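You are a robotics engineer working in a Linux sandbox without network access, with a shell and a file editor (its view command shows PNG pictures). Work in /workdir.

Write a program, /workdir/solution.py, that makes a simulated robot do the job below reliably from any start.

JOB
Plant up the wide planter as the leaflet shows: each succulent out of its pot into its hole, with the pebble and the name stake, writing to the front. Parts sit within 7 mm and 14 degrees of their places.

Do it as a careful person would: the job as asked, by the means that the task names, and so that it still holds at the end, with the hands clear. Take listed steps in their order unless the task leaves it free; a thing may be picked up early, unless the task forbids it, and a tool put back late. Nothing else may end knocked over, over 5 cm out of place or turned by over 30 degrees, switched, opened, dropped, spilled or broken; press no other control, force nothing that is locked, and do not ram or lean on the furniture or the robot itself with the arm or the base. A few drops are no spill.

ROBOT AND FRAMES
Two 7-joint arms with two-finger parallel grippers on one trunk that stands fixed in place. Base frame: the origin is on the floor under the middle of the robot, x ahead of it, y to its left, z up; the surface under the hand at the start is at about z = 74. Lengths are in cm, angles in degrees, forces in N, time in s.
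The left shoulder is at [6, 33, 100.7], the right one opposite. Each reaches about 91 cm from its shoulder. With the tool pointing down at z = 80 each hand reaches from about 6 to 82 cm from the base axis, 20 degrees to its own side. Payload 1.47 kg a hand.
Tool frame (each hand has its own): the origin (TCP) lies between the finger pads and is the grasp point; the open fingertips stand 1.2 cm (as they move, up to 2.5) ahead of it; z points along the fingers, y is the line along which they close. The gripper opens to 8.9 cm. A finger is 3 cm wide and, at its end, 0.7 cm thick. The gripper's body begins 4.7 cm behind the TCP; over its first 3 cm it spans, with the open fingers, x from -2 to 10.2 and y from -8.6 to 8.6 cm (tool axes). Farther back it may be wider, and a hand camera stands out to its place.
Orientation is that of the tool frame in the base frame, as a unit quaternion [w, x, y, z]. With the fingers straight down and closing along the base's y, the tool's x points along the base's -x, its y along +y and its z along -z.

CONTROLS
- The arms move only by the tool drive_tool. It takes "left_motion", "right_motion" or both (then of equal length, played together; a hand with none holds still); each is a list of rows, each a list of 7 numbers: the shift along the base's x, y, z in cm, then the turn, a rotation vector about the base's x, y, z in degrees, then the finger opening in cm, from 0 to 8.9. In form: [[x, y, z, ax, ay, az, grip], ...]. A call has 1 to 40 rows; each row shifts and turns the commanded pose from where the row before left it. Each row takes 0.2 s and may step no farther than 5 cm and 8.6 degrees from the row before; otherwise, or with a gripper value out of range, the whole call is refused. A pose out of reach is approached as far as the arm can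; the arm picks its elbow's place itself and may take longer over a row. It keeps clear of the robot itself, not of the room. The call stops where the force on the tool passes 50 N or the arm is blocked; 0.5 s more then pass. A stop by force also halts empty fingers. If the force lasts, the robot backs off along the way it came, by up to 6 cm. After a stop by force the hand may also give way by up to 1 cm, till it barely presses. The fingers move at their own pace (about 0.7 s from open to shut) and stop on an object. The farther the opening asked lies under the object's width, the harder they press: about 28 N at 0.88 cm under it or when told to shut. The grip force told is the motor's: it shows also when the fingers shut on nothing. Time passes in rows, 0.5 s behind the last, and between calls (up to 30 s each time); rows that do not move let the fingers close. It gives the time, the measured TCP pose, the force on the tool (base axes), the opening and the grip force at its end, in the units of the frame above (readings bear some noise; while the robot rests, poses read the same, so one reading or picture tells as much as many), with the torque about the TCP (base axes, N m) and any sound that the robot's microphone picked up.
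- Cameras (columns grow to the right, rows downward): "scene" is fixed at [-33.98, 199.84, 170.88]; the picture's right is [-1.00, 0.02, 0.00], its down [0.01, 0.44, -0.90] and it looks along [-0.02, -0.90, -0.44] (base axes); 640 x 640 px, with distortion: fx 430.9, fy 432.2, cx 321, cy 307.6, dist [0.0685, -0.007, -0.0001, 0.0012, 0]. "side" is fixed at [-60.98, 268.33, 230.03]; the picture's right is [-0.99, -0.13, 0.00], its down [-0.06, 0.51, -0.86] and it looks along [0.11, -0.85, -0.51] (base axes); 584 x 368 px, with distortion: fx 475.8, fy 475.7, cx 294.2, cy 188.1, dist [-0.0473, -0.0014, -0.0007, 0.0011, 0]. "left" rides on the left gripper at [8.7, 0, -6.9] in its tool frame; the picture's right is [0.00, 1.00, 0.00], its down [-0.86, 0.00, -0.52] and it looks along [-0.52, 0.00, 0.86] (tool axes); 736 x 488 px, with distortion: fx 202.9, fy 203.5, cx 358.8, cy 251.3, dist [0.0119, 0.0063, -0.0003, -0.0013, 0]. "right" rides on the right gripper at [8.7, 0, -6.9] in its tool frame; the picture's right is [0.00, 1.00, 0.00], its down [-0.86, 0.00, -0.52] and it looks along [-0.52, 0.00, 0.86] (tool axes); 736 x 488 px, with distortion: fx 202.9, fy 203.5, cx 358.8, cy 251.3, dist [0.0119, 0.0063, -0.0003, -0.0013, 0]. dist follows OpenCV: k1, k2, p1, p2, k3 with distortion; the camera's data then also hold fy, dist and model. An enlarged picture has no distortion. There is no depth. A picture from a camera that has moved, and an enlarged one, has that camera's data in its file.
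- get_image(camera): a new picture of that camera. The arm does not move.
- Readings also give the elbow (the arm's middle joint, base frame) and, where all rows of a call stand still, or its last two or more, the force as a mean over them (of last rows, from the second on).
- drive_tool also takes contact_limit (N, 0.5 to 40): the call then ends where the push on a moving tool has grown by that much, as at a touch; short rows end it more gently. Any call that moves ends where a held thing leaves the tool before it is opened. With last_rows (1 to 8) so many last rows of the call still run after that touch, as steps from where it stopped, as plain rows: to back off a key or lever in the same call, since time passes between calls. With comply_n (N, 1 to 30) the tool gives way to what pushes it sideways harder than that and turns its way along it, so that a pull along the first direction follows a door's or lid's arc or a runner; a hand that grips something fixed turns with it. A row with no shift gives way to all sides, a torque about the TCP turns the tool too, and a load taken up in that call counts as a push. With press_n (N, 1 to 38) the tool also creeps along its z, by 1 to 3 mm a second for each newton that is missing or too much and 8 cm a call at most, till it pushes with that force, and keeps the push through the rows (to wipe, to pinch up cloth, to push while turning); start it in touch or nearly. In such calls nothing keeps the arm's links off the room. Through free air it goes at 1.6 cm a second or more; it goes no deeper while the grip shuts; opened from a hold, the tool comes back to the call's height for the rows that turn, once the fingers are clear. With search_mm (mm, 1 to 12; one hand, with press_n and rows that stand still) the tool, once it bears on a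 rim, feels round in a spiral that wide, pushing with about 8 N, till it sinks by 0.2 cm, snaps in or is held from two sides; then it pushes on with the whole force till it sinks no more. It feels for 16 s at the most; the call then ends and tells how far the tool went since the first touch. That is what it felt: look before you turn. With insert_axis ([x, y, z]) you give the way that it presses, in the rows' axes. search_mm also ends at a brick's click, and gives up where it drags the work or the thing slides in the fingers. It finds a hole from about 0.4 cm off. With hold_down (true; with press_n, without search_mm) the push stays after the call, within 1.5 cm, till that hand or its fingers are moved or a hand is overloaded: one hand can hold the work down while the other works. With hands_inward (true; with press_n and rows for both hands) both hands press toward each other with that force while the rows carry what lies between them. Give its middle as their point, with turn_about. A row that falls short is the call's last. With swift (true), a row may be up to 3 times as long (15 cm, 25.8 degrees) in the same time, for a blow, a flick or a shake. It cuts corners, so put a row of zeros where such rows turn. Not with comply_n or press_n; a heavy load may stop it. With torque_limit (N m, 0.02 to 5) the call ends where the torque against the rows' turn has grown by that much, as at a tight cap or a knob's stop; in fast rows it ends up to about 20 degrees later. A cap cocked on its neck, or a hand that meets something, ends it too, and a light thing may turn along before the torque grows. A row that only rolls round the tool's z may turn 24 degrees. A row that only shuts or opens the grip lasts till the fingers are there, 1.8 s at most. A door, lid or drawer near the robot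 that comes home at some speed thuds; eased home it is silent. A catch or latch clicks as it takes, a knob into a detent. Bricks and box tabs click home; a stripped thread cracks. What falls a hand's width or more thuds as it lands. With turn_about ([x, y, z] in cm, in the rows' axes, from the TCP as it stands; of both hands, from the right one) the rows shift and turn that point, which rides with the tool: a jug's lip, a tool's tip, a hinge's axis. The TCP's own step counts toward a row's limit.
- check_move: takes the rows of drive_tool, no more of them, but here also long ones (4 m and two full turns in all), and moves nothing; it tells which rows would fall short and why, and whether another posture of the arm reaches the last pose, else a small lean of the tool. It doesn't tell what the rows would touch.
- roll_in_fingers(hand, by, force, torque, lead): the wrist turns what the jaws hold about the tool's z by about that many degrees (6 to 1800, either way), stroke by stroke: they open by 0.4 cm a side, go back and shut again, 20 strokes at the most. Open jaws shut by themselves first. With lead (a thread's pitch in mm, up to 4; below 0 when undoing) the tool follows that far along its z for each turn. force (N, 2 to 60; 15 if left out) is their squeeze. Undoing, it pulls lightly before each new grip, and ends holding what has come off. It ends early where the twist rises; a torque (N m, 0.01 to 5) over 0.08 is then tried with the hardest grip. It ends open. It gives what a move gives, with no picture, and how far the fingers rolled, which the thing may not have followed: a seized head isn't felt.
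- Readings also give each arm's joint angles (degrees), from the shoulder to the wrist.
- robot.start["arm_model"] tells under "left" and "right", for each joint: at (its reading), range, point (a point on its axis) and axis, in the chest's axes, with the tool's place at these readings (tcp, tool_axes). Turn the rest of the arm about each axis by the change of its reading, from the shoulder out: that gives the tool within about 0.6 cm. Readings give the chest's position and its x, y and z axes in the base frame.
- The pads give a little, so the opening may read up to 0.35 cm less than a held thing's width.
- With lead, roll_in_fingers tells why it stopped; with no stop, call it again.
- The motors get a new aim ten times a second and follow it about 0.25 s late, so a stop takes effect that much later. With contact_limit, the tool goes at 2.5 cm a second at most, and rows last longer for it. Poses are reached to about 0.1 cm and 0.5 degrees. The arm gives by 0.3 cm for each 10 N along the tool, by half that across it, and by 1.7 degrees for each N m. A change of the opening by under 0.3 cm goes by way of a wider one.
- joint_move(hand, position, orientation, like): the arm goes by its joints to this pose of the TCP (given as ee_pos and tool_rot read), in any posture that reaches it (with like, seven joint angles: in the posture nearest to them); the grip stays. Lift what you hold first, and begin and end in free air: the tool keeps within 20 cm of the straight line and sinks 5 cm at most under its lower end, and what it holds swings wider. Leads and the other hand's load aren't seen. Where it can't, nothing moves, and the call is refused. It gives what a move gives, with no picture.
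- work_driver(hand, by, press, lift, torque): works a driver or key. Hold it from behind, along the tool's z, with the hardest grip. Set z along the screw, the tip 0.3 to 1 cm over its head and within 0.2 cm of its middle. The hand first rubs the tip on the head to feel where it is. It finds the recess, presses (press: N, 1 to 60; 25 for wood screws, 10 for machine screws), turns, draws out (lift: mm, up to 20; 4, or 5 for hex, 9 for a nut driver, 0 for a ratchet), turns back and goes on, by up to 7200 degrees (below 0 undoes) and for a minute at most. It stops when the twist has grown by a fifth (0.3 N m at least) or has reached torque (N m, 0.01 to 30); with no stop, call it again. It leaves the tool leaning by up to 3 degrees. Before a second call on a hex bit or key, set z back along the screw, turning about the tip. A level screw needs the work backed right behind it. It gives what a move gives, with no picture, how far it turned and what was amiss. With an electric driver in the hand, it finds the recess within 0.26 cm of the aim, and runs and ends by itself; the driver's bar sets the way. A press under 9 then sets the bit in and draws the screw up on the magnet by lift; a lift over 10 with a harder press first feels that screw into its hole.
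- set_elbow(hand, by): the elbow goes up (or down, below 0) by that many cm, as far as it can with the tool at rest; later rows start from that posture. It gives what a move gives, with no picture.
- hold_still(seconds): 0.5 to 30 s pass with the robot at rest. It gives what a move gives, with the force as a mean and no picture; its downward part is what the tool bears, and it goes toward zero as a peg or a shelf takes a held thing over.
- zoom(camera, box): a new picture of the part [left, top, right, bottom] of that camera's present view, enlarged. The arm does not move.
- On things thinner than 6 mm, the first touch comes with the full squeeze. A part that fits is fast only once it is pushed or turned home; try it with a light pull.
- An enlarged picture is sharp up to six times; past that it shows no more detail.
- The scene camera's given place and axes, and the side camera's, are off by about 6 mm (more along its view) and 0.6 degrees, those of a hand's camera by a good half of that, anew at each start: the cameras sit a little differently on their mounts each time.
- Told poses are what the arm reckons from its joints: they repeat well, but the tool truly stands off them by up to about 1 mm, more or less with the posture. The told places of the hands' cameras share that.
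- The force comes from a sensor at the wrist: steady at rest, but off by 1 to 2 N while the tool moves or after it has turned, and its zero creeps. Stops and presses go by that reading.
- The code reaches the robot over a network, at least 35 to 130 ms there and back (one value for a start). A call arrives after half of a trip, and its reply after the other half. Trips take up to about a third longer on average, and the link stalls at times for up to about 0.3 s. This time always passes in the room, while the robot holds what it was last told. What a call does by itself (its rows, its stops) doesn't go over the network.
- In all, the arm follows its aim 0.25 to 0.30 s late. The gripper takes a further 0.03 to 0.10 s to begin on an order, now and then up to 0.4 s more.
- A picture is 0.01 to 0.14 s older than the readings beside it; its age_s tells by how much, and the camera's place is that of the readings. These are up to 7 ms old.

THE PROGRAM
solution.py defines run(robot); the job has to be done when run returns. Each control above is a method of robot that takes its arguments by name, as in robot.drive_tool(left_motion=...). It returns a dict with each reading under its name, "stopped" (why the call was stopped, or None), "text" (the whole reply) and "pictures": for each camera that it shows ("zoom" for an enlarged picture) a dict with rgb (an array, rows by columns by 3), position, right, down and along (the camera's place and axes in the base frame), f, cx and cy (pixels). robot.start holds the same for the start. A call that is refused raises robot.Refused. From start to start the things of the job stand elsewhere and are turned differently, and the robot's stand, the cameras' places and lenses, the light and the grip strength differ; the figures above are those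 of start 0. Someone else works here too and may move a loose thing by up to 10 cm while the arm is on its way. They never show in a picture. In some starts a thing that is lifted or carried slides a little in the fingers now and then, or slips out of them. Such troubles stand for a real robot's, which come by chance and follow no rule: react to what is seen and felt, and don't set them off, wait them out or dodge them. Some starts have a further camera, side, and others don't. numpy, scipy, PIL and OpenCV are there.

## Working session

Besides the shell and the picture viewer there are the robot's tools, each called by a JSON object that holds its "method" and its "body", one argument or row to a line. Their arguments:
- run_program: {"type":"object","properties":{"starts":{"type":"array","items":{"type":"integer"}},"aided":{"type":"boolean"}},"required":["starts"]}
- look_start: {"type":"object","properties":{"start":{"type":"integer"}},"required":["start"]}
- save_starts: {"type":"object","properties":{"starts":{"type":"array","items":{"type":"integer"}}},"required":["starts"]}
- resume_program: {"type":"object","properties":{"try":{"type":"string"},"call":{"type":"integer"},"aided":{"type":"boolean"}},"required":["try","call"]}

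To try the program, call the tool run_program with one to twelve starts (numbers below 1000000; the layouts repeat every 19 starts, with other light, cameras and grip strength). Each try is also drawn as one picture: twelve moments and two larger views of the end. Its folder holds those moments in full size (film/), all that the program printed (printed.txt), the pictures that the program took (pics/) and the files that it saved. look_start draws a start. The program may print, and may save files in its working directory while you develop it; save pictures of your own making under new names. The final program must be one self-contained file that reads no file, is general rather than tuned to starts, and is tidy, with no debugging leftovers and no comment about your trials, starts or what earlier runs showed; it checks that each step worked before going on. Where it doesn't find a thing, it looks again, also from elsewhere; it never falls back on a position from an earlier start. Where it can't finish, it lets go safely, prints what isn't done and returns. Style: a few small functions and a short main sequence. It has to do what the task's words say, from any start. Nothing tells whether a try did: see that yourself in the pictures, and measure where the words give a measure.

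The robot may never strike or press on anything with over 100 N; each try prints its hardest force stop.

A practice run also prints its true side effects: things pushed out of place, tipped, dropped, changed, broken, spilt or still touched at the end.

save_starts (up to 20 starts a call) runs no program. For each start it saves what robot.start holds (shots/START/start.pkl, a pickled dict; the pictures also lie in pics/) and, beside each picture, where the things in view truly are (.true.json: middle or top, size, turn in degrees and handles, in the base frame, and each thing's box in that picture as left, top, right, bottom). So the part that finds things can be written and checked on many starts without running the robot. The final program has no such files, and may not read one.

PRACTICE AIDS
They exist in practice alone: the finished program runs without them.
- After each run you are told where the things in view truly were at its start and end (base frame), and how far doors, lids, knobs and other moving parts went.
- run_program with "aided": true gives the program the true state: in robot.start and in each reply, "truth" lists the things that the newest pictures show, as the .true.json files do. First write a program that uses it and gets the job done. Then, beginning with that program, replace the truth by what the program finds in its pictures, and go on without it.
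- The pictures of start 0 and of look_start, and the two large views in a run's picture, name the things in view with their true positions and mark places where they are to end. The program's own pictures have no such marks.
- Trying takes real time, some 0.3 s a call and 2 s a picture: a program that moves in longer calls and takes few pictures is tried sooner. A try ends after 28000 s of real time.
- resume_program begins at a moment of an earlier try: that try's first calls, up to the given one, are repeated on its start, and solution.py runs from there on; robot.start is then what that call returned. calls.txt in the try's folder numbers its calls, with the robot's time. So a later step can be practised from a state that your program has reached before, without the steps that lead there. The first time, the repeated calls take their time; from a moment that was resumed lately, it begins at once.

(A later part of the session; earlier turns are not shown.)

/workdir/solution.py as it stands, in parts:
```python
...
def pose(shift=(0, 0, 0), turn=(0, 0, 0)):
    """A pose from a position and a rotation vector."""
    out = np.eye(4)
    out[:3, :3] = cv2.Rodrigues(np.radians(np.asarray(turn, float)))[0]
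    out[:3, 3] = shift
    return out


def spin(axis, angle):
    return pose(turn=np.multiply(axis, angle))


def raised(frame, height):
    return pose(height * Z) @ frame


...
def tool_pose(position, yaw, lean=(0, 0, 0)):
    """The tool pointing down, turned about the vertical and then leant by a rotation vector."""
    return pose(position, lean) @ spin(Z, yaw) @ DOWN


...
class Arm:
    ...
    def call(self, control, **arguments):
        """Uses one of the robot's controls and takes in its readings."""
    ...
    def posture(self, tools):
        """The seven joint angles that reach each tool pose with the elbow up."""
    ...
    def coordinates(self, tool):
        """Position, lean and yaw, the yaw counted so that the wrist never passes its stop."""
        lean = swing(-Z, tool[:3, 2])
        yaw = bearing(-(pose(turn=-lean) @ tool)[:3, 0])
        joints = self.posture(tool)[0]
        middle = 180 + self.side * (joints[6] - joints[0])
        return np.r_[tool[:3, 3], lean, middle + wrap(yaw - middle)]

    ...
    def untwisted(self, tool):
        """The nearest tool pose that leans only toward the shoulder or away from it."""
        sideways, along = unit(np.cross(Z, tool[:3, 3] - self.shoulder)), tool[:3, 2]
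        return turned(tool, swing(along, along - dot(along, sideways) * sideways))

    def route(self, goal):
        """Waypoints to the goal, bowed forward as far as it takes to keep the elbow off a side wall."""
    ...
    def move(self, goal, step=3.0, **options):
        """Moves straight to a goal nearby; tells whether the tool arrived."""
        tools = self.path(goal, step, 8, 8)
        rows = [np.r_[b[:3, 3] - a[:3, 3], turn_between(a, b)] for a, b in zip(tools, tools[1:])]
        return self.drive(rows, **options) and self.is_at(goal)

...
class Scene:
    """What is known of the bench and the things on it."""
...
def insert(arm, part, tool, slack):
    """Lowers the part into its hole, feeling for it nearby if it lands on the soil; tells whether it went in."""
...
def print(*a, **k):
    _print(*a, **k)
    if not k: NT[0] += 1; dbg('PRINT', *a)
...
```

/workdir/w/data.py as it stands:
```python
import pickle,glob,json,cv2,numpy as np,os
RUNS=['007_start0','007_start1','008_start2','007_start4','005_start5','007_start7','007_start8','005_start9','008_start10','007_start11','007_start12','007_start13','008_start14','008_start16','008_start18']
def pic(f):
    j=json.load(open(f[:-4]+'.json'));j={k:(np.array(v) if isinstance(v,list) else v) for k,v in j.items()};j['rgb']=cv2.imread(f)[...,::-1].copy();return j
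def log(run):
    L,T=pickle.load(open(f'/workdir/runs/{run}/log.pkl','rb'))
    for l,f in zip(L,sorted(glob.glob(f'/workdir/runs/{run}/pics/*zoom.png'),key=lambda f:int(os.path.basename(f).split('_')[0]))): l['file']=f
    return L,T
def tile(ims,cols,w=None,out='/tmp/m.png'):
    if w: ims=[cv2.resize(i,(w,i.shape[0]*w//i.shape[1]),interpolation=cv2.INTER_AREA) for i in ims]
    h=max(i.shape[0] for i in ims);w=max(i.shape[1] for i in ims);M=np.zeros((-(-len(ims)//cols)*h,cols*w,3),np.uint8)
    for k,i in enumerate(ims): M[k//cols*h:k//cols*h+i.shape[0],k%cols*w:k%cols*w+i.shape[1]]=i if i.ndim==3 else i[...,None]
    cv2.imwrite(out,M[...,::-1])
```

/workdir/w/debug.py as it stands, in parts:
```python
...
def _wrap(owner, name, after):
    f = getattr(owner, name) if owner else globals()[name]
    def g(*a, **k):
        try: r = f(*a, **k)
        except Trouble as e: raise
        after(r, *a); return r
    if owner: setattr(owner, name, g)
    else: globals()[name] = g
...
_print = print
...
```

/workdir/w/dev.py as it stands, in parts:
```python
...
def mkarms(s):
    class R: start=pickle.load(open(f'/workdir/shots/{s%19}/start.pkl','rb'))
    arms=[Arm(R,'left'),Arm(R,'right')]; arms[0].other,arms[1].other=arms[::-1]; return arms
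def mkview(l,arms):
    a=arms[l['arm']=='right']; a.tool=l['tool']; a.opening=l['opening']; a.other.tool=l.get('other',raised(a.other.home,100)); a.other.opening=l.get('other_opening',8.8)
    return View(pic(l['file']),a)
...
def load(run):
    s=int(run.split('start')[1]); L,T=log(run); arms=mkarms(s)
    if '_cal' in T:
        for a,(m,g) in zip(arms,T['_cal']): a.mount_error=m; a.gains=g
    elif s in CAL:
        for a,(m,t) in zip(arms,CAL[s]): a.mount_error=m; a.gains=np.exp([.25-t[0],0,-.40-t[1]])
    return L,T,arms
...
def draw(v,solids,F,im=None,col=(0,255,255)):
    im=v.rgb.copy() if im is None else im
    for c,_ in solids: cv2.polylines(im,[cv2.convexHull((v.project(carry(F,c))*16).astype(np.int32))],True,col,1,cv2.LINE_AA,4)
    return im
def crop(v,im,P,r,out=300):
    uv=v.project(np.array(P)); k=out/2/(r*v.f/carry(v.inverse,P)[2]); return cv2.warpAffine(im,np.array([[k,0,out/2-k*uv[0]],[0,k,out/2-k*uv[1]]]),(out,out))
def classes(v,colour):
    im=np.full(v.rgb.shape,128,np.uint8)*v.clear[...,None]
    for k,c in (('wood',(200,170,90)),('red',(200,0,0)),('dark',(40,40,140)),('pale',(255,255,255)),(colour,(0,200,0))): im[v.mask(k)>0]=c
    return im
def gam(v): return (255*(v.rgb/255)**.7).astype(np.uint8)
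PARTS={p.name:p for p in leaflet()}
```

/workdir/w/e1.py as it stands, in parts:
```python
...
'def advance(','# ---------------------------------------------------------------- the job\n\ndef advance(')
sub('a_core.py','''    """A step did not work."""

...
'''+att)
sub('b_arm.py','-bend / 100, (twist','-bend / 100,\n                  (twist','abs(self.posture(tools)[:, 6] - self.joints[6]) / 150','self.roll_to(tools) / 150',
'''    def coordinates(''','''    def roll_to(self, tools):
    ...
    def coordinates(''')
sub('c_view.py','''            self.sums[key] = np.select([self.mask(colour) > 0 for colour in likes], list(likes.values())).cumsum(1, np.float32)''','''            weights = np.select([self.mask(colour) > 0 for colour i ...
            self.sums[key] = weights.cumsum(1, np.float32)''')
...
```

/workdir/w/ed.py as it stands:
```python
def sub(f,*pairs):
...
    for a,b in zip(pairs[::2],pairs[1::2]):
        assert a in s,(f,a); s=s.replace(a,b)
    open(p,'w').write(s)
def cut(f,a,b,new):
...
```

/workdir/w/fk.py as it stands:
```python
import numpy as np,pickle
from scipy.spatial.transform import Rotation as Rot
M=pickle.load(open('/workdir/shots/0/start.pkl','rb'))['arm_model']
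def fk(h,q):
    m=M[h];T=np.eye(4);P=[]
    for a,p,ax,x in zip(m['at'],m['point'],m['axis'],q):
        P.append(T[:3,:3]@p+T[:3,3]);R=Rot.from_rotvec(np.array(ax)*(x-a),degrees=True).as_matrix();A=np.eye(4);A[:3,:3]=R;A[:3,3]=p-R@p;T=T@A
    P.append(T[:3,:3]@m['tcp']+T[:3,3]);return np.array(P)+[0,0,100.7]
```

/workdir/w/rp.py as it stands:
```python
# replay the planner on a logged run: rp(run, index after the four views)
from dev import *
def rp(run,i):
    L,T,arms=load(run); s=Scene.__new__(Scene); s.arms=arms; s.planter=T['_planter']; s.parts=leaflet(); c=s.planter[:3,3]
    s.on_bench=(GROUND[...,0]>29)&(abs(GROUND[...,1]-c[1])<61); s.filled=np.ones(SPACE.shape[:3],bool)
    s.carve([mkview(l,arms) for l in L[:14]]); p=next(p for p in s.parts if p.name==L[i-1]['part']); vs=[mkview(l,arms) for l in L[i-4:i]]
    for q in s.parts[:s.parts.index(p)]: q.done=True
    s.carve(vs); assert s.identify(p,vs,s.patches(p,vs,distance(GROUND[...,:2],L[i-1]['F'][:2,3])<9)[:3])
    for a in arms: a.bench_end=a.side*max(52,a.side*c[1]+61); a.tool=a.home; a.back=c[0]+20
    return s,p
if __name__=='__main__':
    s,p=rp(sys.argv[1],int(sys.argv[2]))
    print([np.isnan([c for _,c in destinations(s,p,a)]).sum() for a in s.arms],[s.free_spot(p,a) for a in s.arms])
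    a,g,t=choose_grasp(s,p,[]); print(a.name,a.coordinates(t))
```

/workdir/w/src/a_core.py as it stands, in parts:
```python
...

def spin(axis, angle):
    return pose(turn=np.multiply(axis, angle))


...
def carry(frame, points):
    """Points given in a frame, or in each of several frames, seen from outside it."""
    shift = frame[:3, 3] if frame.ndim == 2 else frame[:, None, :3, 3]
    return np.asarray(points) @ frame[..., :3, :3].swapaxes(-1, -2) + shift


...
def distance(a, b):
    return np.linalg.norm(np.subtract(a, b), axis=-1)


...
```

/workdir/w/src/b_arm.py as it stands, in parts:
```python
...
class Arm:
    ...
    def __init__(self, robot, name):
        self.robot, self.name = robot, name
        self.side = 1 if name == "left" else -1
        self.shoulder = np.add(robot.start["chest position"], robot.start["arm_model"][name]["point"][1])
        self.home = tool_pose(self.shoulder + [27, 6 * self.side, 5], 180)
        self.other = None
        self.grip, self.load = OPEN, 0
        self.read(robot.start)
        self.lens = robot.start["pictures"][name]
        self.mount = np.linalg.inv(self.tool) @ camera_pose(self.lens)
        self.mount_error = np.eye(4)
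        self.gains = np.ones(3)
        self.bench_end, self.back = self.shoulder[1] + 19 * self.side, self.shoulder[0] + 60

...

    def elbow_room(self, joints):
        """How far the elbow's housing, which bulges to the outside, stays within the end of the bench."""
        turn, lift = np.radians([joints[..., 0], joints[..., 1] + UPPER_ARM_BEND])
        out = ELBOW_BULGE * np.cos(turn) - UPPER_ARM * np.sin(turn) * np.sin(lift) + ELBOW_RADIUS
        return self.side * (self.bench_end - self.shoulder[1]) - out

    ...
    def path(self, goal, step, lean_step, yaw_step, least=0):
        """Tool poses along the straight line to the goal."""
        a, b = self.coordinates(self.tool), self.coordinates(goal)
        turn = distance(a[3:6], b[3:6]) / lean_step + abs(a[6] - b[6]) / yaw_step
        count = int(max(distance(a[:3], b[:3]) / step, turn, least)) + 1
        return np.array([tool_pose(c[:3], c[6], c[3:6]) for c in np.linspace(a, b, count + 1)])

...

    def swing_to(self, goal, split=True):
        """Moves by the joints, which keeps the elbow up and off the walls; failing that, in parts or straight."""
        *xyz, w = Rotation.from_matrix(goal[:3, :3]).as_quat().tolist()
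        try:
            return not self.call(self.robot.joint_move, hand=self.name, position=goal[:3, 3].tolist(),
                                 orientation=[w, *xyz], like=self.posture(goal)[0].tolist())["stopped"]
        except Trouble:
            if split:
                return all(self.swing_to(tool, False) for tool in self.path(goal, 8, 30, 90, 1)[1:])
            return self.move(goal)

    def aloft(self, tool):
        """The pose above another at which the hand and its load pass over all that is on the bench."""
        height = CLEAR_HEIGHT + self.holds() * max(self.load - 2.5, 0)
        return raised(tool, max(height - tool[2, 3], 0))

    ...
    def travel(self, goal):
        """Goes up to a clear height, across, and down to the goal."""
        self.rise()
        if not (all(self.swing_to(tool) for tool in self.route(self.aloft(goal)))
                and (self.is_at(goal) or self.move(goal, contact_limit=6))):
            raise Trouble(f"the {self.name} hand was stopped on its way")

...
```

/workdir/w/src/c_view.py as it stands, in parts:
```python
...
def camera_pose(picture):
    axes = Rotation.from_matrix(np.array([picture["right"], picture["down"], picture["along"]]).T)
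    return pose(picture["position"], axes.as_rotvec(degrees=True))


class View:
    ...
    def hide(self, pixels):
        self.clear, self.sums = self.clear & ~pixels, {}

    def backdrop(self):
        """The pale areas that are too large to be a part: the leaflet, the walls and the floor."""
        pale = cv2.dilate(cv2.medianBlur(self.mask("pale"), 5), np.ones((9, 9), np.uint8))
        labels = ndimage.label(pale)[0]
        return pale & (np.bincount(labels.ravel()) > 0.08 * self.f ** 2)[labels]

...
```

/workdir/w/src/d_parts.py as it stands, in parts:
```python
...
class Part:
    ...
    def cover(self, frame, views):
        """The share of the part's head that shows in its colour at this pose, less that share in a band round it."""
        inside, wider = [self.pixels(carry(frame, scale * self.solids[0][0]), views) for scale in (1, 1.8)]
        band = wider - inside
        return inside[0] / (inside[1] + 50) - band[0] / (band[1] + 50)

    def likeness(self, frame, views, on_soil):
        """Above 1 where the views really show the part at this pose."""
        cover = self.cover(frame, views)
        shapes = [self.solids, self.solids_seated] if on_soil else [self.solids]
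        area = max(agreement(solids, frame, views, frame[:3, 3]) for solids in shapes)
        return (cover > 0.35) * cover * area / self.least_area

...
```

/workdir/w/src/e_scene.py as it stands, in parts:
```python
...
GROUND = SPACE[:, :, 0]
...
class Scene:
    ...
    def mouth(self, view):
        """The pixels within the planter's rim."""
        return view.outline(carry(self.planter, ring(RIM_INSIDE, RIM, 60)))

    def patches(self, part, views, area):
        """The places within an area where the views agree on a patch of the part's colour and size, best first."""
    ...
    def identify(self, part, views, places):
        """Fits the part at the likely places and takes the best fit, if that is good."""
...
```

```bash
cd /workdir/w; cat src/*.py > ../solution.py; cat >> ../solution.py <<'E'

np.set_printoptions(precision=1, suppress=True)
def run(robot):
    for n in ('left', 'right'):
        if n not in robot.start.setdefault('pictures', {}): robot.start['pictures'][n] = robot.get_image(camera=n)['pictures'][n]
    s = Scene(robot); a = s.arms[1]; a.grip = 0; a.load = 6.8; a.bench_end = -58
    print(a.coordinates(a.tool), a.joints, s.arms[0].joints)
    goal = tool_pose([58.5, 3.6, 96.3], 360.2, (0, -30, 0))
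    def jm(t, like):
        *xyz, w = Rotation.from_matrix(t[:3, :3]).as_quat().tolist()
        try:
            r = a.call(robot.joint_move, hand='right', position=t[:3, 3].tolist(), orientation=[w, *xyz], **({} if like is None else dict(like=list(map(float, like)))))
            print('  ok', a.coordinates(a.tool), a.joints, r['stopped'], r['time'], a.opening); return True
        except Trouble as e: print('  no', a.coordinates(t), like, e); return False
    t0, j0 = a.tool, a.joints
    w = a.route(goal)[0]
    for name, t, like in (('way', w, a.posture(w)[0]), ('way nolike', w, None), ('way up', raised(w, 8), a.posture(raised(w, 8))[0]), ('goal', goal, a.posture(goal)[0]),
                    ('untw', a.untwisted(t0), a.posture(a.untwisted(t0))[0]), ('vert', tool_pose(t0[:3, 3], 209), a.posture(tool_pose(t0[:3, 3], 209))[0])):
        print(name)
        if jm(t, like):
            if not jm(t0, j0): break
E
```

```text
(no output)
```

{"method": "resume_program", "body": {
  "try": "035_start115",
  "call": 145
}}

```text
start 115: the program ran to its end; ended at 280 s after 8 calls; force stops 0; side effects: bowl aloe is still touched; picture: runs/036_start115/film.png
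truly, at the start (base frame, cm): white ghost plant middle [63.1, 34.7, 79.4], turned -91.0 degrees; coppertone sedum middle [71.3, 30.2, 78.2], turned -180.0 degrees; purple aeonium middle [52.3, 44.1, 78.2], turned 83.0 degrees; dwarf aloe middle [43.1, 18.6, 76.1], turned -62.0 degrees; pink echeveria middle [44.4, -30.8, 76.2], turned 14.0 degrees; blue chalk senecio middle [61.0, -42.1, 78.5], turned 28.0 degrees; golden sedum middle [73.0, -22.0, 78.2], turned 20.0 degrees; name stake middle [55.2, -34.5, 79.7], turned -90.0 degrees; river pebble middle [55.0, -28.0, 76.0], turned -90.0 degrees; dwarf aloe nursery pot middle [54.0, 25.7, 77.8], turned -91.0 degrees; wide planter middle [59.5, 3.5, 77.9], turned -90.0 degrees; coppertone sedum nursery pot middle [63.0, 25.5, 77.8], turned -91.0 degrees; purple aeonium nursery pot middle [54.2, 34.7, 77.8], turned -91.0 degrees; four-pot board middle [58.6, 30.1, 75.1], turned -91.0 degrees; white ghost plant nursery pot middle [63.2, 34.5, 77.8], turned -91.0 degrees; golden sedum nursery pot middle [55.0, -19.5, 77.8], turned -90.0 degrees
truly, at the end (base frame, cm): white ghost plant middle [59.4, -3.7, 80.4], turned 1.0 degrees; coppertone sedum middle [71.3, 30.2, 78.2], turned -180.0 degrees; purple aeonium middle [66.0, -0.4, 80.4], turned 92.0 degrees; dwarf aloe middle [43.0, 18.7, 95.2], turned -62.0 degrees; pink echeveria middle [44.4, -30.8, 76.2], turned 14.0 degrees; blue chalk senecio middle [65.9, 7.3, 80.7], turned -179.0 degrees; golden sedum middle [73.0, -22.0, 78.2], turned 20.0 degrees; river pebble middle [55.0, -28.0, 76.0], turned -90.0 degrees; dwarf aloe nursery pot middle [54.0, 25.7, 77.8], turned -91.0 degrees; purple aeonium nursery pot middle [54.2, 34.7, 77.8], turned -91.0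 degrees; wide planter middle [59.5, 3.5, 77.9], turned -90.0 degrees; coppertone sedum nursery pot middle [63.0, 25.5, 77.8], turned -91.0 degrees; four-pot board middle [58.6, 30.1, 75.1], turned -91.0 degrees; white ghost plant nursery pot middle [63.2, 34.5, 77.8], turned -91.0 degrees; golden sedum nursery pot middle [55.0, -19.5, 77.8], turned -90.0 degrees
[ 40.4  17.2  96.3  26.9 -50.8   0.  208.9] [ 76.   24.5   0.3 111.7  86.9 -39.2 -56.1] [-11.8 -40.1  -0.5 136.4  -0.3  83.6 -12.1]
way
  no [ 49.5  10.4  96.3  27.9 -27.9   0.  290.9] [ 45.    9.2   0.  124.9   0.    6.5 -65.9] it found no way there; nothing moved
way nolike
  no [ 49.5  10.4  96.3  27.9 -27.9   0.  290.9] None it found no way there; nothing moved
way up
  no [ 49.5  10.4 104.3  27.9 -27.9   0.  290.9] [ 45.    2.6   0.  118.7  -0.   19.2 -65.9] it found no way there; nothing moved
goal
  no [ 58.5   3.6  96.3   0.  -30.    0.  360.2] [  39.2   18.3    0.   102.8  -30.3   38.8 -120.5] it found no way there; nothing moved
untw
  no [ 40.4  17.2  96.3  44.8 -30.7   0.  220.9] [ 55.6  11.    0.  134.8  -0.  -20.   14.7] it found no way there; nothing moved
vert
  no [ 40.4  17.2  96.3  -0.    0.    0.  209. ] [55.6 27.8  0.  80.1  0.  72.1 26.6] it found no way there; nothing moved
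```

```bash
cd /workdir/w; cat > t1.py <<'E'
from fk import *
np.set_printoptions(precision=1, suppress=True,linewidth=200)
a=np.array([76,24.5,0.3,111.7,86.9,-39.2,-56.1]); print(fk('right',a)); print(fk('left',[-11.8,-40.1,-0.5,136.4,-0.3,83.6,-12.1]))
for b in ([45,9.2,0,124.9,0,6.5,-65.9],[45,2.6,0,118.7,0,19.2,-65.9],[39.2,18.3,0,102.8,-30.3,38.8,-120.5],[55.6,11,0,134.8,0,-20,14.7],[55.6,27.8,0,80.1,0,72.1,26.6]):
    P=np.array([fk('right',q)[-1] for q in np.linspace(a,b,9)]); print(P[:,2], np.linalg.norm(P-np.linspace(P[0],P[-1],9),axis=1).max())
a=[52.45,-2.84,0,154.17,0,-26.7,-9.58]; b=[44.72,1.24,0,133.19,0,8.5,-79.31]; c=[39.21,18.32,0,102.79,-30.28,38.81,-120.49]
print(fk('right',a))
for u,v in (a,b),(b,c):
    P=np.array([fk('right',q)[-1] for q in np.linspace(u,v,9)]); print(P[:,2], np.linalg.norm(P-np.linspace(P[0],P[-1],9),axis=1).max())
E
python t1.py
```

```text
[[  6.  -33.  100.7]
 [  6.  -33.  100.7]
 [  8.9 -21.2 127.4]
 [ 10.1 -16.6 125.2]
 [ 17.   11.9 105.8]
 [ 17.   11.9 105.8]
 [ 29.2  11.3 104.3]
 [ 40.4  17.3  96.3]]
[[  6.   33.  100.7]
 [  6.   33.  100.7]
 [-12.5  29.1 123.1]
 [ -8.6  30.  126.5]
 [ 25.5  37.4 130.4]
 [ 25.5  37.4 130.4]
 [ 33.   39.  120.7]
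 [ 33.   39.  105.8]]
[ 96.3  98.1  99.4 100.2 100.4 100.   99.1  97.8  96.3] 7.230194396349443
[ 96.3  99.1 101.6 103.5 104.8 105.5 105.5 105.  104.4] 8.73402618132039
[ 96.3  98.7 100.4 101.1 100.6  99.3  97.7  96.5  96.4] 15.2313032157199
[ 96.3  97.9  99.1  99.9 100.1  99.8  99.   97.8  96.2] 5.5019325811377024
[96.3 97.7 99.  99.7 99.6 98.7 97.4 96.4 96.3] 17.050721008566033
[[  6.  -33.  100.7]
 [  6.  -33.  100.7]
 [  5.1 -34.2 130. ]
 [  8.3 -30.  130.2]
 [ 22.5 -11.6 103.9]
 [ 22.5 -11.6 103.9]
 [ 30.   -1.8 104.6]
 [ 37.5   8.   96.1]]
[96.1 96.  95.9 95.9 95.9 95.9 96.  96.1 96.3] 0.8223149969578903
[96.3 96.2 96.1 96.  95.9 95.9 95.9 96.1 96.4] 1.9177349281443372
```

View /workdir/runs/036_start115/film.png

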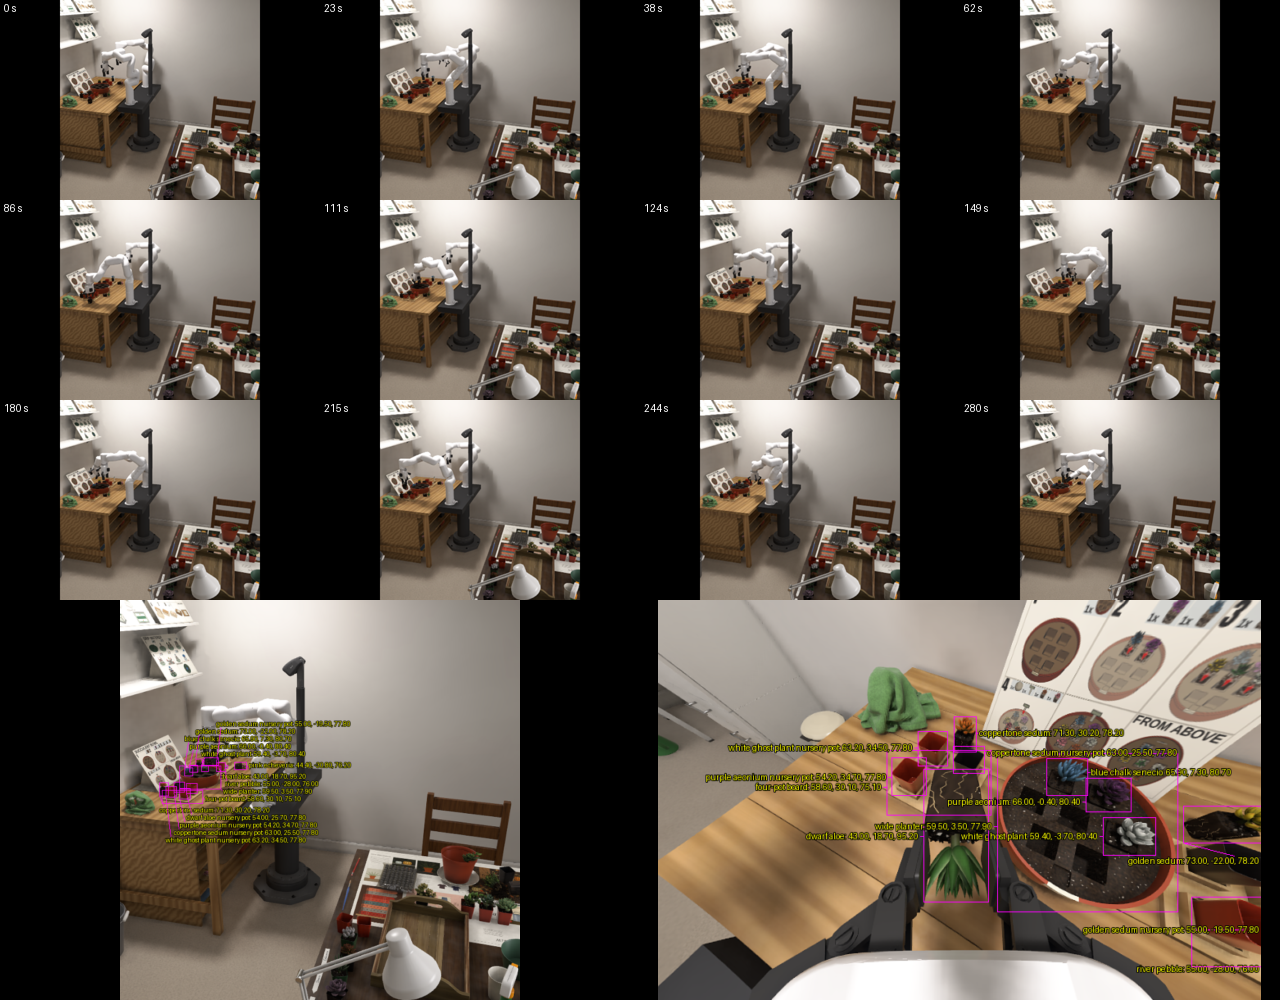

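```bash
cd /workdir/w; cat > exp6.py <<'E'

np.set_printoptions(precision=1, suppress=True)
def run(robot):
    for n in ('left', 'right'):
        if n not in robot.start.setdefault('pictures', {}): robot.start['pictures'][n] = robot.get_image(camera=n)['pictures'][n]
    s = Scene(robot); a = s.arms[1]; a.grip = 0; a.load = 6.8; a.bench_end = -58
    print(a.coordinates(a.tool), a.joints, s.arms[0].joints)
    goal = tool_pose([58.5, 3.6, 96.3], 360.2, (0, -30, 0))
    def jm(t, like):
        *xyz, w = Rotation.from_matrix(t[:3, :3]).as_quat().tolist()
        try:
            r = a.call(robot.joint_move, hand='right', position=t[:3, 3].tolist(), orientation=[w, *xyz], **({} if like is None else dict(like=list(map(float, like)))))
            print('  ok', a.coordinates(a.tool), a.joints, r['stopped'], r['time'], a.opening); return True
        except Trouble as e: print('  no', a.coordinates(t), like, e); return False
    t0, j0 = a.tool, a.joints
    w = a.route(goal)[0]
    for name, t in (('fwd6', t0 @ pose(6 * Z)), ('x6', pose(6 * X) @ t0), ('-y6', pose(-6 * Y) @ t0), ('up8', raised(t0, 8)), ('up1', raised(t0, 1)), ('back3', t0 @ pose(-3 * Z)), ('roll', t0 @ spin(Z, 30))):
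        print(name)
        if jm(t, j0): a.move(t0)
    print('again'); 
    if jm(w, a.posture(w)[0]): return
    print('straight untwist', a.move(a.untwisted(t0)), a.joints)
    jm(w, a.posture(w)[0])
E
cat src/*.py exp6.py > ../solution.py
```

```text
(no output)
```

{"method": "resume_program", "body": {
  "try": "035_start115",
  "call": 145
}}

```text
start 115: the program ran to its end; ended at 300 s after 19 calls; force stops 0; side effects: bowl aloe is still touched; picture: runs/037_start115/film.png
truly, at the start (base frame, cm): white ghost plant middle [63.1, 34.7, 79.4], turned -91.0 degrees; coppertone sedum middle [71.3, 30.2, 78.2], turned -180.0 degrees; purple aeonium middle [52.3, 44.1, 78.2], turned 83.0 degrees; dwarf aloe middle [43.1, 18.6, 76.1], turned -62.0 degrees; pink echeveria middle [44.4, -30.8, 76.2], turned 14.0 degrees; blue chalk senecio middle [61.0, -42.1, 78.5], turned 28.0 degrees; golden sedum middle [73.0, -22.0, 78.2], turned 20.0 degrees; name stake middle [55.2, -34.5, 79.7], turned -90.0 degrees; river pebble middle [55.0, -28.0, 76.0], turned -90.0 degrees; dwarf aloe nursery pot middle [54.0, 25.7, 77.8], turned -91.0 degrees; wide planter middle [59.5, 3.5, 77.9], turned -90.0 degrees; coppertone sedum nursery pot middle [63.0, 25.5, 77.8], turned -91.0 degrees; purple aeonium nursery pot middle [54.2, 34.7, 77.8], turned -91.0 degrees; four-pot board middle [58.6, 30.1, 75.1], turned -91.0 degrees; white ghost plant nursery pot middle [63.2, 34.5, 77.8], turned -91.0 degrees; golden sedum nursery pot middle [55.0, -19.5, 77.8], turned -90.0 degrees
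truly, at the end (base frame, cm): white ghost plant middle [59.4, -3.7, 80.4], turned 1.0 degrees; coppertone sedum middle [71.3, 30.2, 78.2], turned -180.0 degrees; purple aeonium middle [66.0, -0.4, 80.4], turned 92.0 degrees; dwarf aloe middle [50.5, 12.4, 94.1], turned 14.0 degrees; pink echeveria middle [44.4, -30.8, 76.2], turned 14.0 degrees; blue chalk senecio middle [65.9, 7.3, 80.7], turned -179.0 degrees; golden sedum middle [73.0, -22.0, 78.2], turned 20.0 degrees; name stake middle [55.2, -34.5, 79.7], turned -90.0 degrees; river pebble middle [55.0, -28.0, 76.0], turned -90.0 degrees; wide planter middle [59.5, 3.5, 77.9], turned -90.0 degrees; dwarf aloe nursery pot middle [54.0, 25.7, 77.8], turned -91.0 degrees; coppertone sedum nursery pot middle [63.0, 25.5, 77.8], turned -91.0 degrees; four-pot board middle [58.6, 30.1, 75.1], turned -91.0 degrees; purple aeonium nursery pot middle [54.2, 34.7, 77.8], turned -91.0 degrees; white ghost plant nursery pot middle [63.2, 34.5, 77.8], turned -91.0 degrees; golden sedum nursery pot middle [55.0, -19.5, 77.8], turned -90.0 degrees
[ 40.4  17.2  96.3  26.9 -50.8   0.  208.9] [ 76.   24.5   0.3 111.7  86.9 -39.2 -56.1] [-11.8 -40.1  -0.5 136.4  -0.3  83.6 -12.1]
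fwd6
  ok [ 44.9  19.6  93.   26.9 -50.8   0.  208.9] [ 72.9  33.6  -1.4 103.4  82.8 -35.6 -54.1] None 280.8 4.03
x6
  ok [ 46.4  17.3  96.3  26.9 -50.8   0.  208.9] [ 70.4  27.7  -1.3 105.8  85.6 -33.6 -59.9] None 283.0 4.03
-y6
  ok [ 40.4  11.2  96.3  27.  -50.9   0.  208.9] [ 67.2  15.    7.  128.3  75.6 -40.1 -45.1] None 285.3 4.03
up8
  ok [ 40.4  17.2 104.2  26.8 -50.7   0.  208.8] [ 66.   19.7  11.6 100.3 103.1 -43.7 -80.6] None 287.8 4.03
up1
  ok [ 40.4  17.2  97.4  26.9 -51.    0.  208.8] [ 77.4  23.6  -1.4 110.5  89.8 -38.8 -59.2] None 290.1 4.03
back3
  ok [ 38.2  16.1  97.9  27.  -50.9   0.  208.9] [ 78.7  20.3  -0.1 114.7  90.1 -40.8 -57.9] None 291.8 4.03
roll
  ok [ 40.4  17.3  96.2  27.  -50.7   0.  179.2] [ 58.   25.9  21.2 111.6  82.2 -46.1 -27.5] None 294.2 4.03
again
  no [ 49.5  10.4  96.3  27.9 -27.9   0.  290.9] [ 45.    9.2   0.  124.9   0.    6.5 -65.9] it found no way there; nothing moved
straight untwist True [ 26.1  13.6  37.6 132.6  31.5 -21.  -17.5]
  ok [ 49.4  10.4  96.3  28.1 -27.9   0.  290.9] [ 40.7   9.2   4.1 124.9  -2.1   6.3 -64.3] None 299.5 4.03
```

```bash
cd /workdir/w; cat ed.py; python - <<'E'
from ed import *
sub('b_arm.py','''        self.shoulder = np.add(robot.start["chest position"], robot.start["arm_model"][name]["point"][1])
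''','''        self.chest, self.model = pose(robot.start["chest position"]), robot.start["arm_model"][name]
        self.shoulder = carry(self.chest, self.model["point"][1])
''','''    def elbow_room(self, joints):''','''    def tool_at(self, joints):
        """The tool pose at the seven joint angles."""
        tool = pose_with_axes(self.model["tcp"], self.model["tool_axes"])
        for point, axis, angle in [*zip(self.model["point"], self.model["axis"], joints - self.model["at"])][::-1]:
            tool = pose(point) @ spin(axis, angle) @ np.linalg.inv(pose(point)) @ tool
        return self.chest @ tool

    def elbow_room(self, joints):''')
cut('b_arm.py','    def swing_to(','    def aloft(','''    def swing_to(self, goal, joints=None):
        """Moves by the joints, which keeps the elbow up and off the walls; failing that, in short parts or straight."""
        *xyz, w = Rotation.from_matrix(goal[:3, :3]).as_quat().tolist()
        like = self.posture(goal)[0] if joints is None else joints
        try:
            return not self.call(self.robot.joint_move, hand=self.name, position=goal[:3, 3].tolist(),
                                 orientation=[w, *xyz], like=like.tolist())["stopped"]
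        except Trouble:
            if joints is not None:
                return self.move(goal)
            parts = [(self.aloft(self.tool_at(between)), between) for between in np.linspace(self.joints, like, 6)[1:-1]]
            return all(self.swing_to(*part) for part in parts + [(goal, like)])

''')
sub('a_core.py','''def spin(axis, angle):''','''def pose_with_axes(position, axes):
    return pose(position, Rotation.from_matrix(np.transpose(axes)).as_rotvec(degrees=True))


def spin(axis, angle):''')
sub('c_view.py','''    axes = Rotation.from_matrix(np.array([picture["right"], picture["down"], picture["along"]]).T)
    return pose(picture["position"], axes.as_rotvec(degrees=True))''','''    return pose_with_axes(picture["position"], [picture["right"], picture["down"], picture["along"]])''')
E
python -c "
import pickle;m=pickle.load(open('/workdir/shots/1/start.pkl','rb'))['arm_model']['right'];print(m['tcp'],m['tool_axes'],m['at'])"
python - <<'E'
import os; os.chdir('/workdir/w'); import sys; sys.path.insert(0,'.')
from dev import *
a=mkarms(1)[1]; print(a.coordinates(a.tool_at(np.array([76,24.5,.3,111.7,86.9,-39.2,-56.1]))))
E
sed -n '/def swing_to/,/def rise/p' src/b_arm.py
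cat > exp6.py <<'E'

def _run(robot):
    s = Scene(robot); a = s.arms[1]; a.grip = 0; a.load = 6.8; a.bench_end = -58
    _wrap(Arm, 'call', lambda r, a, c: _print(a.coordinates(a.tool), a.joints, r['time']))
    a.travel(tool_pose([58.5, 3.6, 96.3], 360.2, (0, -30, 0)))
E
cat src/*.py debug.py exp6.py > ../solution.py
```

```text
def sub(f,*pairs):
    p='/workdir/w/'+('src/' if f[1]=='_' else '')+f; s=open(p).read()
    for a,b in zip(pairs[::2],pairs[1::2]):
        assert a in s,(f,a); s=s.replace(a,b)
    open(p,'w').write(s)
def cut(f,a,b,new):
    p='/workdir/w/'+('src/' if f[1]=='_' else '')+f; s=open(p).read(); i=s.index(a); j=s.index(b,i) if b else len(s); open(p,'w').write(s[:i]+new+s[j:])
[42.73, -17.78, 5.81] [[-1.0, 0.0001, -0.001], [0.0001, 1.0, -0.0002], [0.001, -0.0002, -1.0]] [83.38, -26.76, -48.64, 116.4, -19.97, 82.47, -139.3]
[ 40.36  17.24  96.24  26.98 -50.81   0.   209.04]
    def swing_to(self, goal, joints=None):
        """Moves by the joints, which keeps the elbow up and off the walls; failing that, in short parts or straight."""
        *xyz, w = Rotation.from_matrix(goal[:3, :3]).as_quat().tolist()
        like = self.posture(goal)[0] if joints is None else joints
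        try:
            return not self.call(self.robot.joint_move, hand=self.name, position=goal[:3, 3].tolist(),
                                 orientation=[w, *xyz], like=like.tolist())["stopped"]
        except Trouble:
            if joints is not None:
                return self.move(goal)
            parts = [(self.aloft(self.tool_at(between)), between) for between in np.linspace(self.joints, like, 6)[1:-1]]
            return all(self.swing_to(*part) for part in parts + [(goal, like)])

    def aloft(self, tool):
        """The pose above another at which the hand and its load pass over all that is on the bench."""
        height = CLEAR_HEIGHT + self.holds() * max(self.load - 2.5, 0)
        return raised(tool, max(height - tool[2, 3], 0))

    def rise(self):
```

{"method": "resume_program", "body": {
  "try": "035_start115",
  "call": 145
}}

```text
start 115: the program ran to its end; ended at 288 s after 9 calls; force stops 0; side effects: bowl aloe is still touched; picture: runs/038_start115/film.png
truly, at the start (base frame, cm): white ghost plant middle [63.1, 34.7, 79.4], turned -91.0 degrees; coppertone sedum middle [71.3, 30.2, 78.2], turned -180.0 degrees; purple aeonium middle [52.3, 44.1, 78.2], turned 83.0 degrees; dwarf aloe middle [43.1, 18.6, 76.1], turned -62.0 degrees; pink echeveria middle [44.4, -30.8, 76.2], turned 14.0 degrees; blue chalk senecio middle [61.0, -42.1, 78.5], turned 28.0 degrees; golden sedum middle [73.0, -22.0, 78.2], turned 20.0 degrees; name stake middle [55.2, -34.5, 79.7], turned -90.0 degrees; river pebble middle [55.0, -28.0, 76.0], turned -90.0 degrees; dwarf aloe nursery pot middle [54.0, 25.7, 77.8], turned -91.0 degrees; wide planter middle [59.5, 3.5, 77.9], turned -90.0 degrees; coppertone sedum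 nursery pot middle [63.0, 25.5, 77.8], turned -91.0 degrees; purple aeonium nursery pot middle [54.2, 34.7, 77.8], turned -91.0 degrees; four-pot board middle [58.6, 30.1, 75.1], turned -91.0 degrees; white ghost plant nursery pot middle [63.2, 34.5, 77.8], turned -91.0 degrees; golden sedum nursery pot middle [55.0, -19.5, 77.8], turned -90.0 degrees
truly, at the end (base frame, cm): white ghost plant middle [59.4, -3.7, 80.4], turned 1.0 degrees; coppertone sedum middle [71.3, 30.2, 78.2], turned -180.0 degrees; purple aeonium middle [66.0, -0.4, 80.4], turned 92.0 degrees; dwarf aloe middle [59.5, 3.5, 93.3], turned 90.0 degrees; pink echeveria middle [44.4, -30.8, 76.2], turned 14.0 degrees; blue chalk senecio middle [65.9, 7.3, 80.7], turned -179.0 degrees; golden sedum middle [73.0, -22.0, 78.2], turned 20.0 degrees; name stake middle [55.2, -34.5, 79.7], turned -90.0 degrees; river pebble middle [55.0, -28.0, 76.0], turned -90.0 degrees; wide planter middle [59.5, 3.5, 77.9], turned -90.0 degrees; coppertone sedum nursery pot middle [63.0, 25.5, 77.8], turned -91.0 degrees; dwarf aloe nursery pot middle [54.0, 25.7, 77.8], turned -91.0 degrees; golden sedum nursery pot middle [55.0, -19.5, 77.8], turned -90.0 degrees; planting leaflet middle [85.9, 6.8, 87.3], turned -91.0 degrees; pink echeveria nursery pot middle [64.0, -19.5, 77.8], turned -90.0 degrees; four-pot board middle [58.6, 30.1, 75.1], turned -91.0 degrees
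[ 43.88  19.16  98.88  36.36 -47.77   0.   226.08] [ 71.4  21.3  -1.7 114.8  69.1 -29.5 -56.8] 281.1
[ 46.    19.77 100.25  41.68 -42.32   0.   244.42] [ 64.   18.3  -0.4 117.5  50.7 -21.1 -58.5] 282.2
[ 47.34  18.7  100.21  41.75 -35.67   0.   261.78] [ 57.1  15.4   0.8 119.   37.8 -11.4 -64.9] 283.4
[ 48.37  15.61  98.6   36.86 -30.67   0.   277.37] [ 50.2  12.3   0.9 122.2  16.1  -2.7 -62.8] 284.5
[ 49.59  10.34  96.28  27.8  -27.64   0.   290.93] [ 42.9   9.3   2.  124.6  -0.2   6.8 -66.2] 285.7
[ 58.53   3.57  96.33  -0.14 -30.02   0.   360.36] [  39.8   18.4   -0.7  102.7  -30.1   38.9 -120.8] 287.7
```

```bash
cd /workdir/w; cat ../runs/038*/dbg.txt | cut -c1-150; sed -n '/NAME S/,$p' ../runs/035_start146/dbg.txt | cut -c1-200 | head -40
```

```text
0 REFUSED joint_move it found no way there; nothing moved
0 real 13 cpu 1 {'joint_move': (6, array([ 13., 288.]))}
0 elbow {'joint_move': (np.float64(-38.5), 0, array([ 43.,   9.,   2., 125.,  -0.,   7., -66.])), 'q3': 2.0}
67 NAME S [ 55.39 -29.53  83.35] tilt 3 1.8
67   grasp right 4.4 [ 55.  -29.5  84.3  -0.1 -27.3   0.  179.7] [1.8]
  cover 0.61 68   gripped 4.4
68   goal [ 69.8   8.7  87.    0.6 -30.    0.  180.9] [1.34]
68     stop joint_move None [62.42, -10.43, 97.99] ld thing left the tool 
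68 PRINT name stake: the right hand was stopped on its way
  like 2.5  like 2.5  like 0.6  like 2.572   writing 0.2122
72 NAME S [66.67 -3.5  74.16] tilt 90 1.8
72   goal [ 36.1  -4.9  76.7  -0.   -0.    0.  300. ] [11.38]
72   grasp left 1.2 [ 61.   -6.1  76.9   4.7 -19.5   0.  205.9] [51.5]
  cover 0.46 73     stop drive_tool 4 [60.99, -6.22, 84.51] : touch 
73     stop drive_tool 3 [60.98, -6.24, 84.48] : touch 
73 PRINT name stake: the fingers met something
  like 0.6  like 0.0  like 1.0  like 1.077 NAME S not at [66.67 -3.5  74.16] 1.8
83 survey ends [np.float64(71.5), np.float64(-52.5)] [array([1.  , 1.  , 0.99]), array([0.96, 1.  , 1.01])]
  like -0.1  like -0.187 NAME S not at [ 52.5 -24.5  76. ] 1.8
  like 0.0  like 0.0  like -0.0  like 0.091 NAME S not at [90.5 38.5 78. ] 1.8
  like 0.0  like 0.4  like 0.2  like 0.495 NAME S not at [82.5 19.5 78. ] 1.8
101 survey ends [np.float64(78.0), np.float64(-52.5)] [array([1., 1., 1.]), array([0.96, 1.  , 1.01])]
  like -0.1  like -0.1105 NAME S not at [ 53.  -24.5  76. ] 1.8
  like 0.8  like 1.5  like 1.5109   writing -0.1512
109 NAME S [92.65 -0.09 75.7 ] tilt 80 1.8
109 PRINT name stake: it is out of reach
  like 0.6  like 1.1  like 1.0  like 1.1113   writing -0.1010
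113 NAME S [90.28 -0.6  76.8 ] tilt 83 1.8
113 PRINT name stake: it is out of reach
  like 0.8  like 1.0  like 1.3  like 1.3117   writing -0.2075
117 NAME S [92.24  0.05 75.89] tilt 79 1.8
117 PRINT name stake: it is out of reach
  like 0.7  like 0.8  like 1.1  like 1.1121   writing -0.0921
121 NAME S [91.73 -0.15 76.39] tilt 77 1.8
121 PRINT name stake: it is out of reach
  like 0.7  like 0.7  like 1.1  like 1.1125   writing -0.1303
125 NAME S [91.66 -0.08 76.13] tilt 83 1.8
125 PRINT name stake: it is out of reach
  like 0.6  like 0.6  like 1.2  like 1.2129   writing -0.1283
129 NAME S [91.88 -0.03 76.01] tilt 84 1.8
129 PRINT name stake: it is out of reach
129 real 1482 cpu 184 {'joint_move': (175, array([651., 505.])), 'zoom': (129, array([259.,   0.])), 'drive_tool': (47, array([182., 122.])), 'drive_toolc': (36, array([205., 125.]))}
129 elbow {'joint_move': (np.float64(-51.8), 100, array([ 15., -42.,  -1., 149.,  -8.,  53.,  94.])), 'q3': 8.5, 'drive_tool': (np.float64(-51.6), 49, array([ 16., -41.,   1., 150.,  28.,  58.,  87.])
```

```bash
cd /workdir/w; cat > t1.py <<'E'
from dev import *
L,T,arms=load('035_start115')
p=PARTS['dwarf aloe']; F=L[57]['F']; pick=L[56]['pick']; v=mkview(L[58],arms); G=L[58]['tool']@np.linalg.inv(pick)@F
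ims=[crop(v,draw(v,p.solids,G,gam(v)),G[:3,3]-2*Z,7,366)]
L,T,arms=load('035_start146')
ims+=[cv2.resize(gam(mkview(L[i],arms)),(552,366)) for i in (68,69,70,71,72,106,107,108)]
tile(ims,3)
E
python t1.py
```

```text
(no output)
```

View /tmp/m.png

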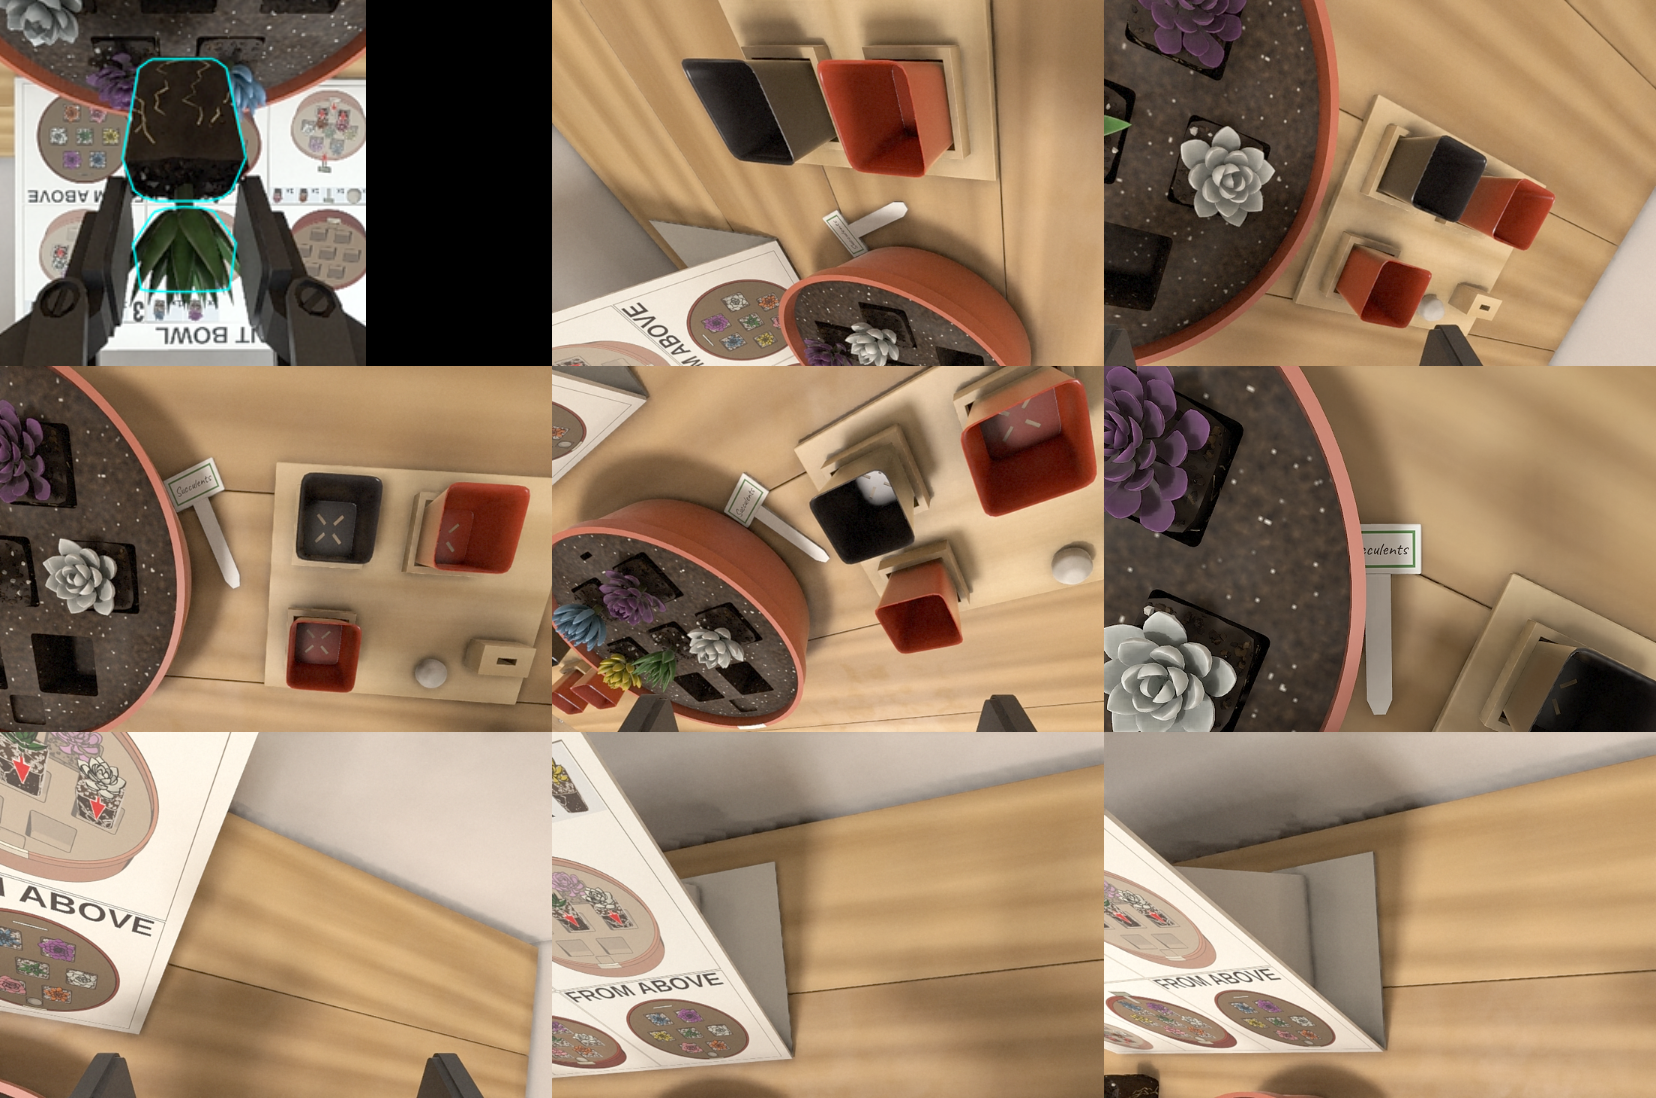

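```bash
cd /workdir/w; cat drop.py exp4.py; cat > t1.py <<'E'
from rp import *
run='035_start146'
L,T,arms=load(run)
s,p=rp(run,72)
vs=[mkview(l,s.arms) for l in L[73:77]]
for v in vs: v.hide(v.backdrop() & ~s.mouth(v))
pl=s.patches(p,vs,distance(GROUND[...,:2],p.frame[:2,3])<9)[:3]; print(pl)
F=p.frame
print(s.identify(p,vs,pl), p.likeness(F,vs,False),p.cover(F,vs))
tile([cv2.resize(draw(v,p.solids,F,gam(v)),(400,266)) for v in vs]+[cv2.resize(classes(v,'pale'),(400,266)) for v in vs],4)
E
python t1.py
```

```text
_bring = bring
def bring(scene, part, arm):
    d = DROP.get(part.name[:4]) and DROP[part.name[:4]].pop(0)
    if d:
        goal = arm.aloft(arm.tool); goal[:2, 3] = scene.planter[:2, 3] + d[:2]
        if len(d) > 2: goal = turned(goal, d[2])
        if np.isfinite(arm.strain(goal[None])[0]):
            arm.travel(goal); arm.set_grip(7); arm.set_grip(0); arm.snap(goal[:3, 3] - 12 * Z, 20)
            dbg('DROPPED', T[part.name]); NT[0] -= 1; raise Trouble('dropped')
    _bring(scene, part, arm)
def restore(robot, run, done):
    scene = Scene(robot); L0, T0 = pickle.load(open(f'/workdir/runs/{run}/log.pkl', 'rb'))
    scene.planter, scene.known = T0['_planter'], True
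    for a, (m, g) in zip(scene.arms, T0['_cal']):
        a.mount_error, a.gains, a.back = m, g, scene.planter[0, 3] + 20
        if robot.start[a.name + '_finger_force'] > 10: a.grip, a.load = 0, 6.8
    for i in done: scene.parts[i].done = True
    return scene

LIMIT[:] = 1100, 3
def _run(robot):
    scene = Scene(robot)
    for arm in scene.arms:
        arm.swing_to(tool_pose(arm.tool[:3, 3], 180))
    global DROP
    DROP = {'name': [(-22, -16, [0, 20, 0])], 'rive': [(-19, -10, [0, 35, 0])]}
    for i in (5, 6): attempt(install, scene, scene.parts[i]); dbg(T.get(scene.parts[i].name))
[[67.  -4.5 75. ]
 [72.   1.  84. ]
 [60.  -6.5 74. ]]
False 0.9133394931563708 0.443181113395722
```

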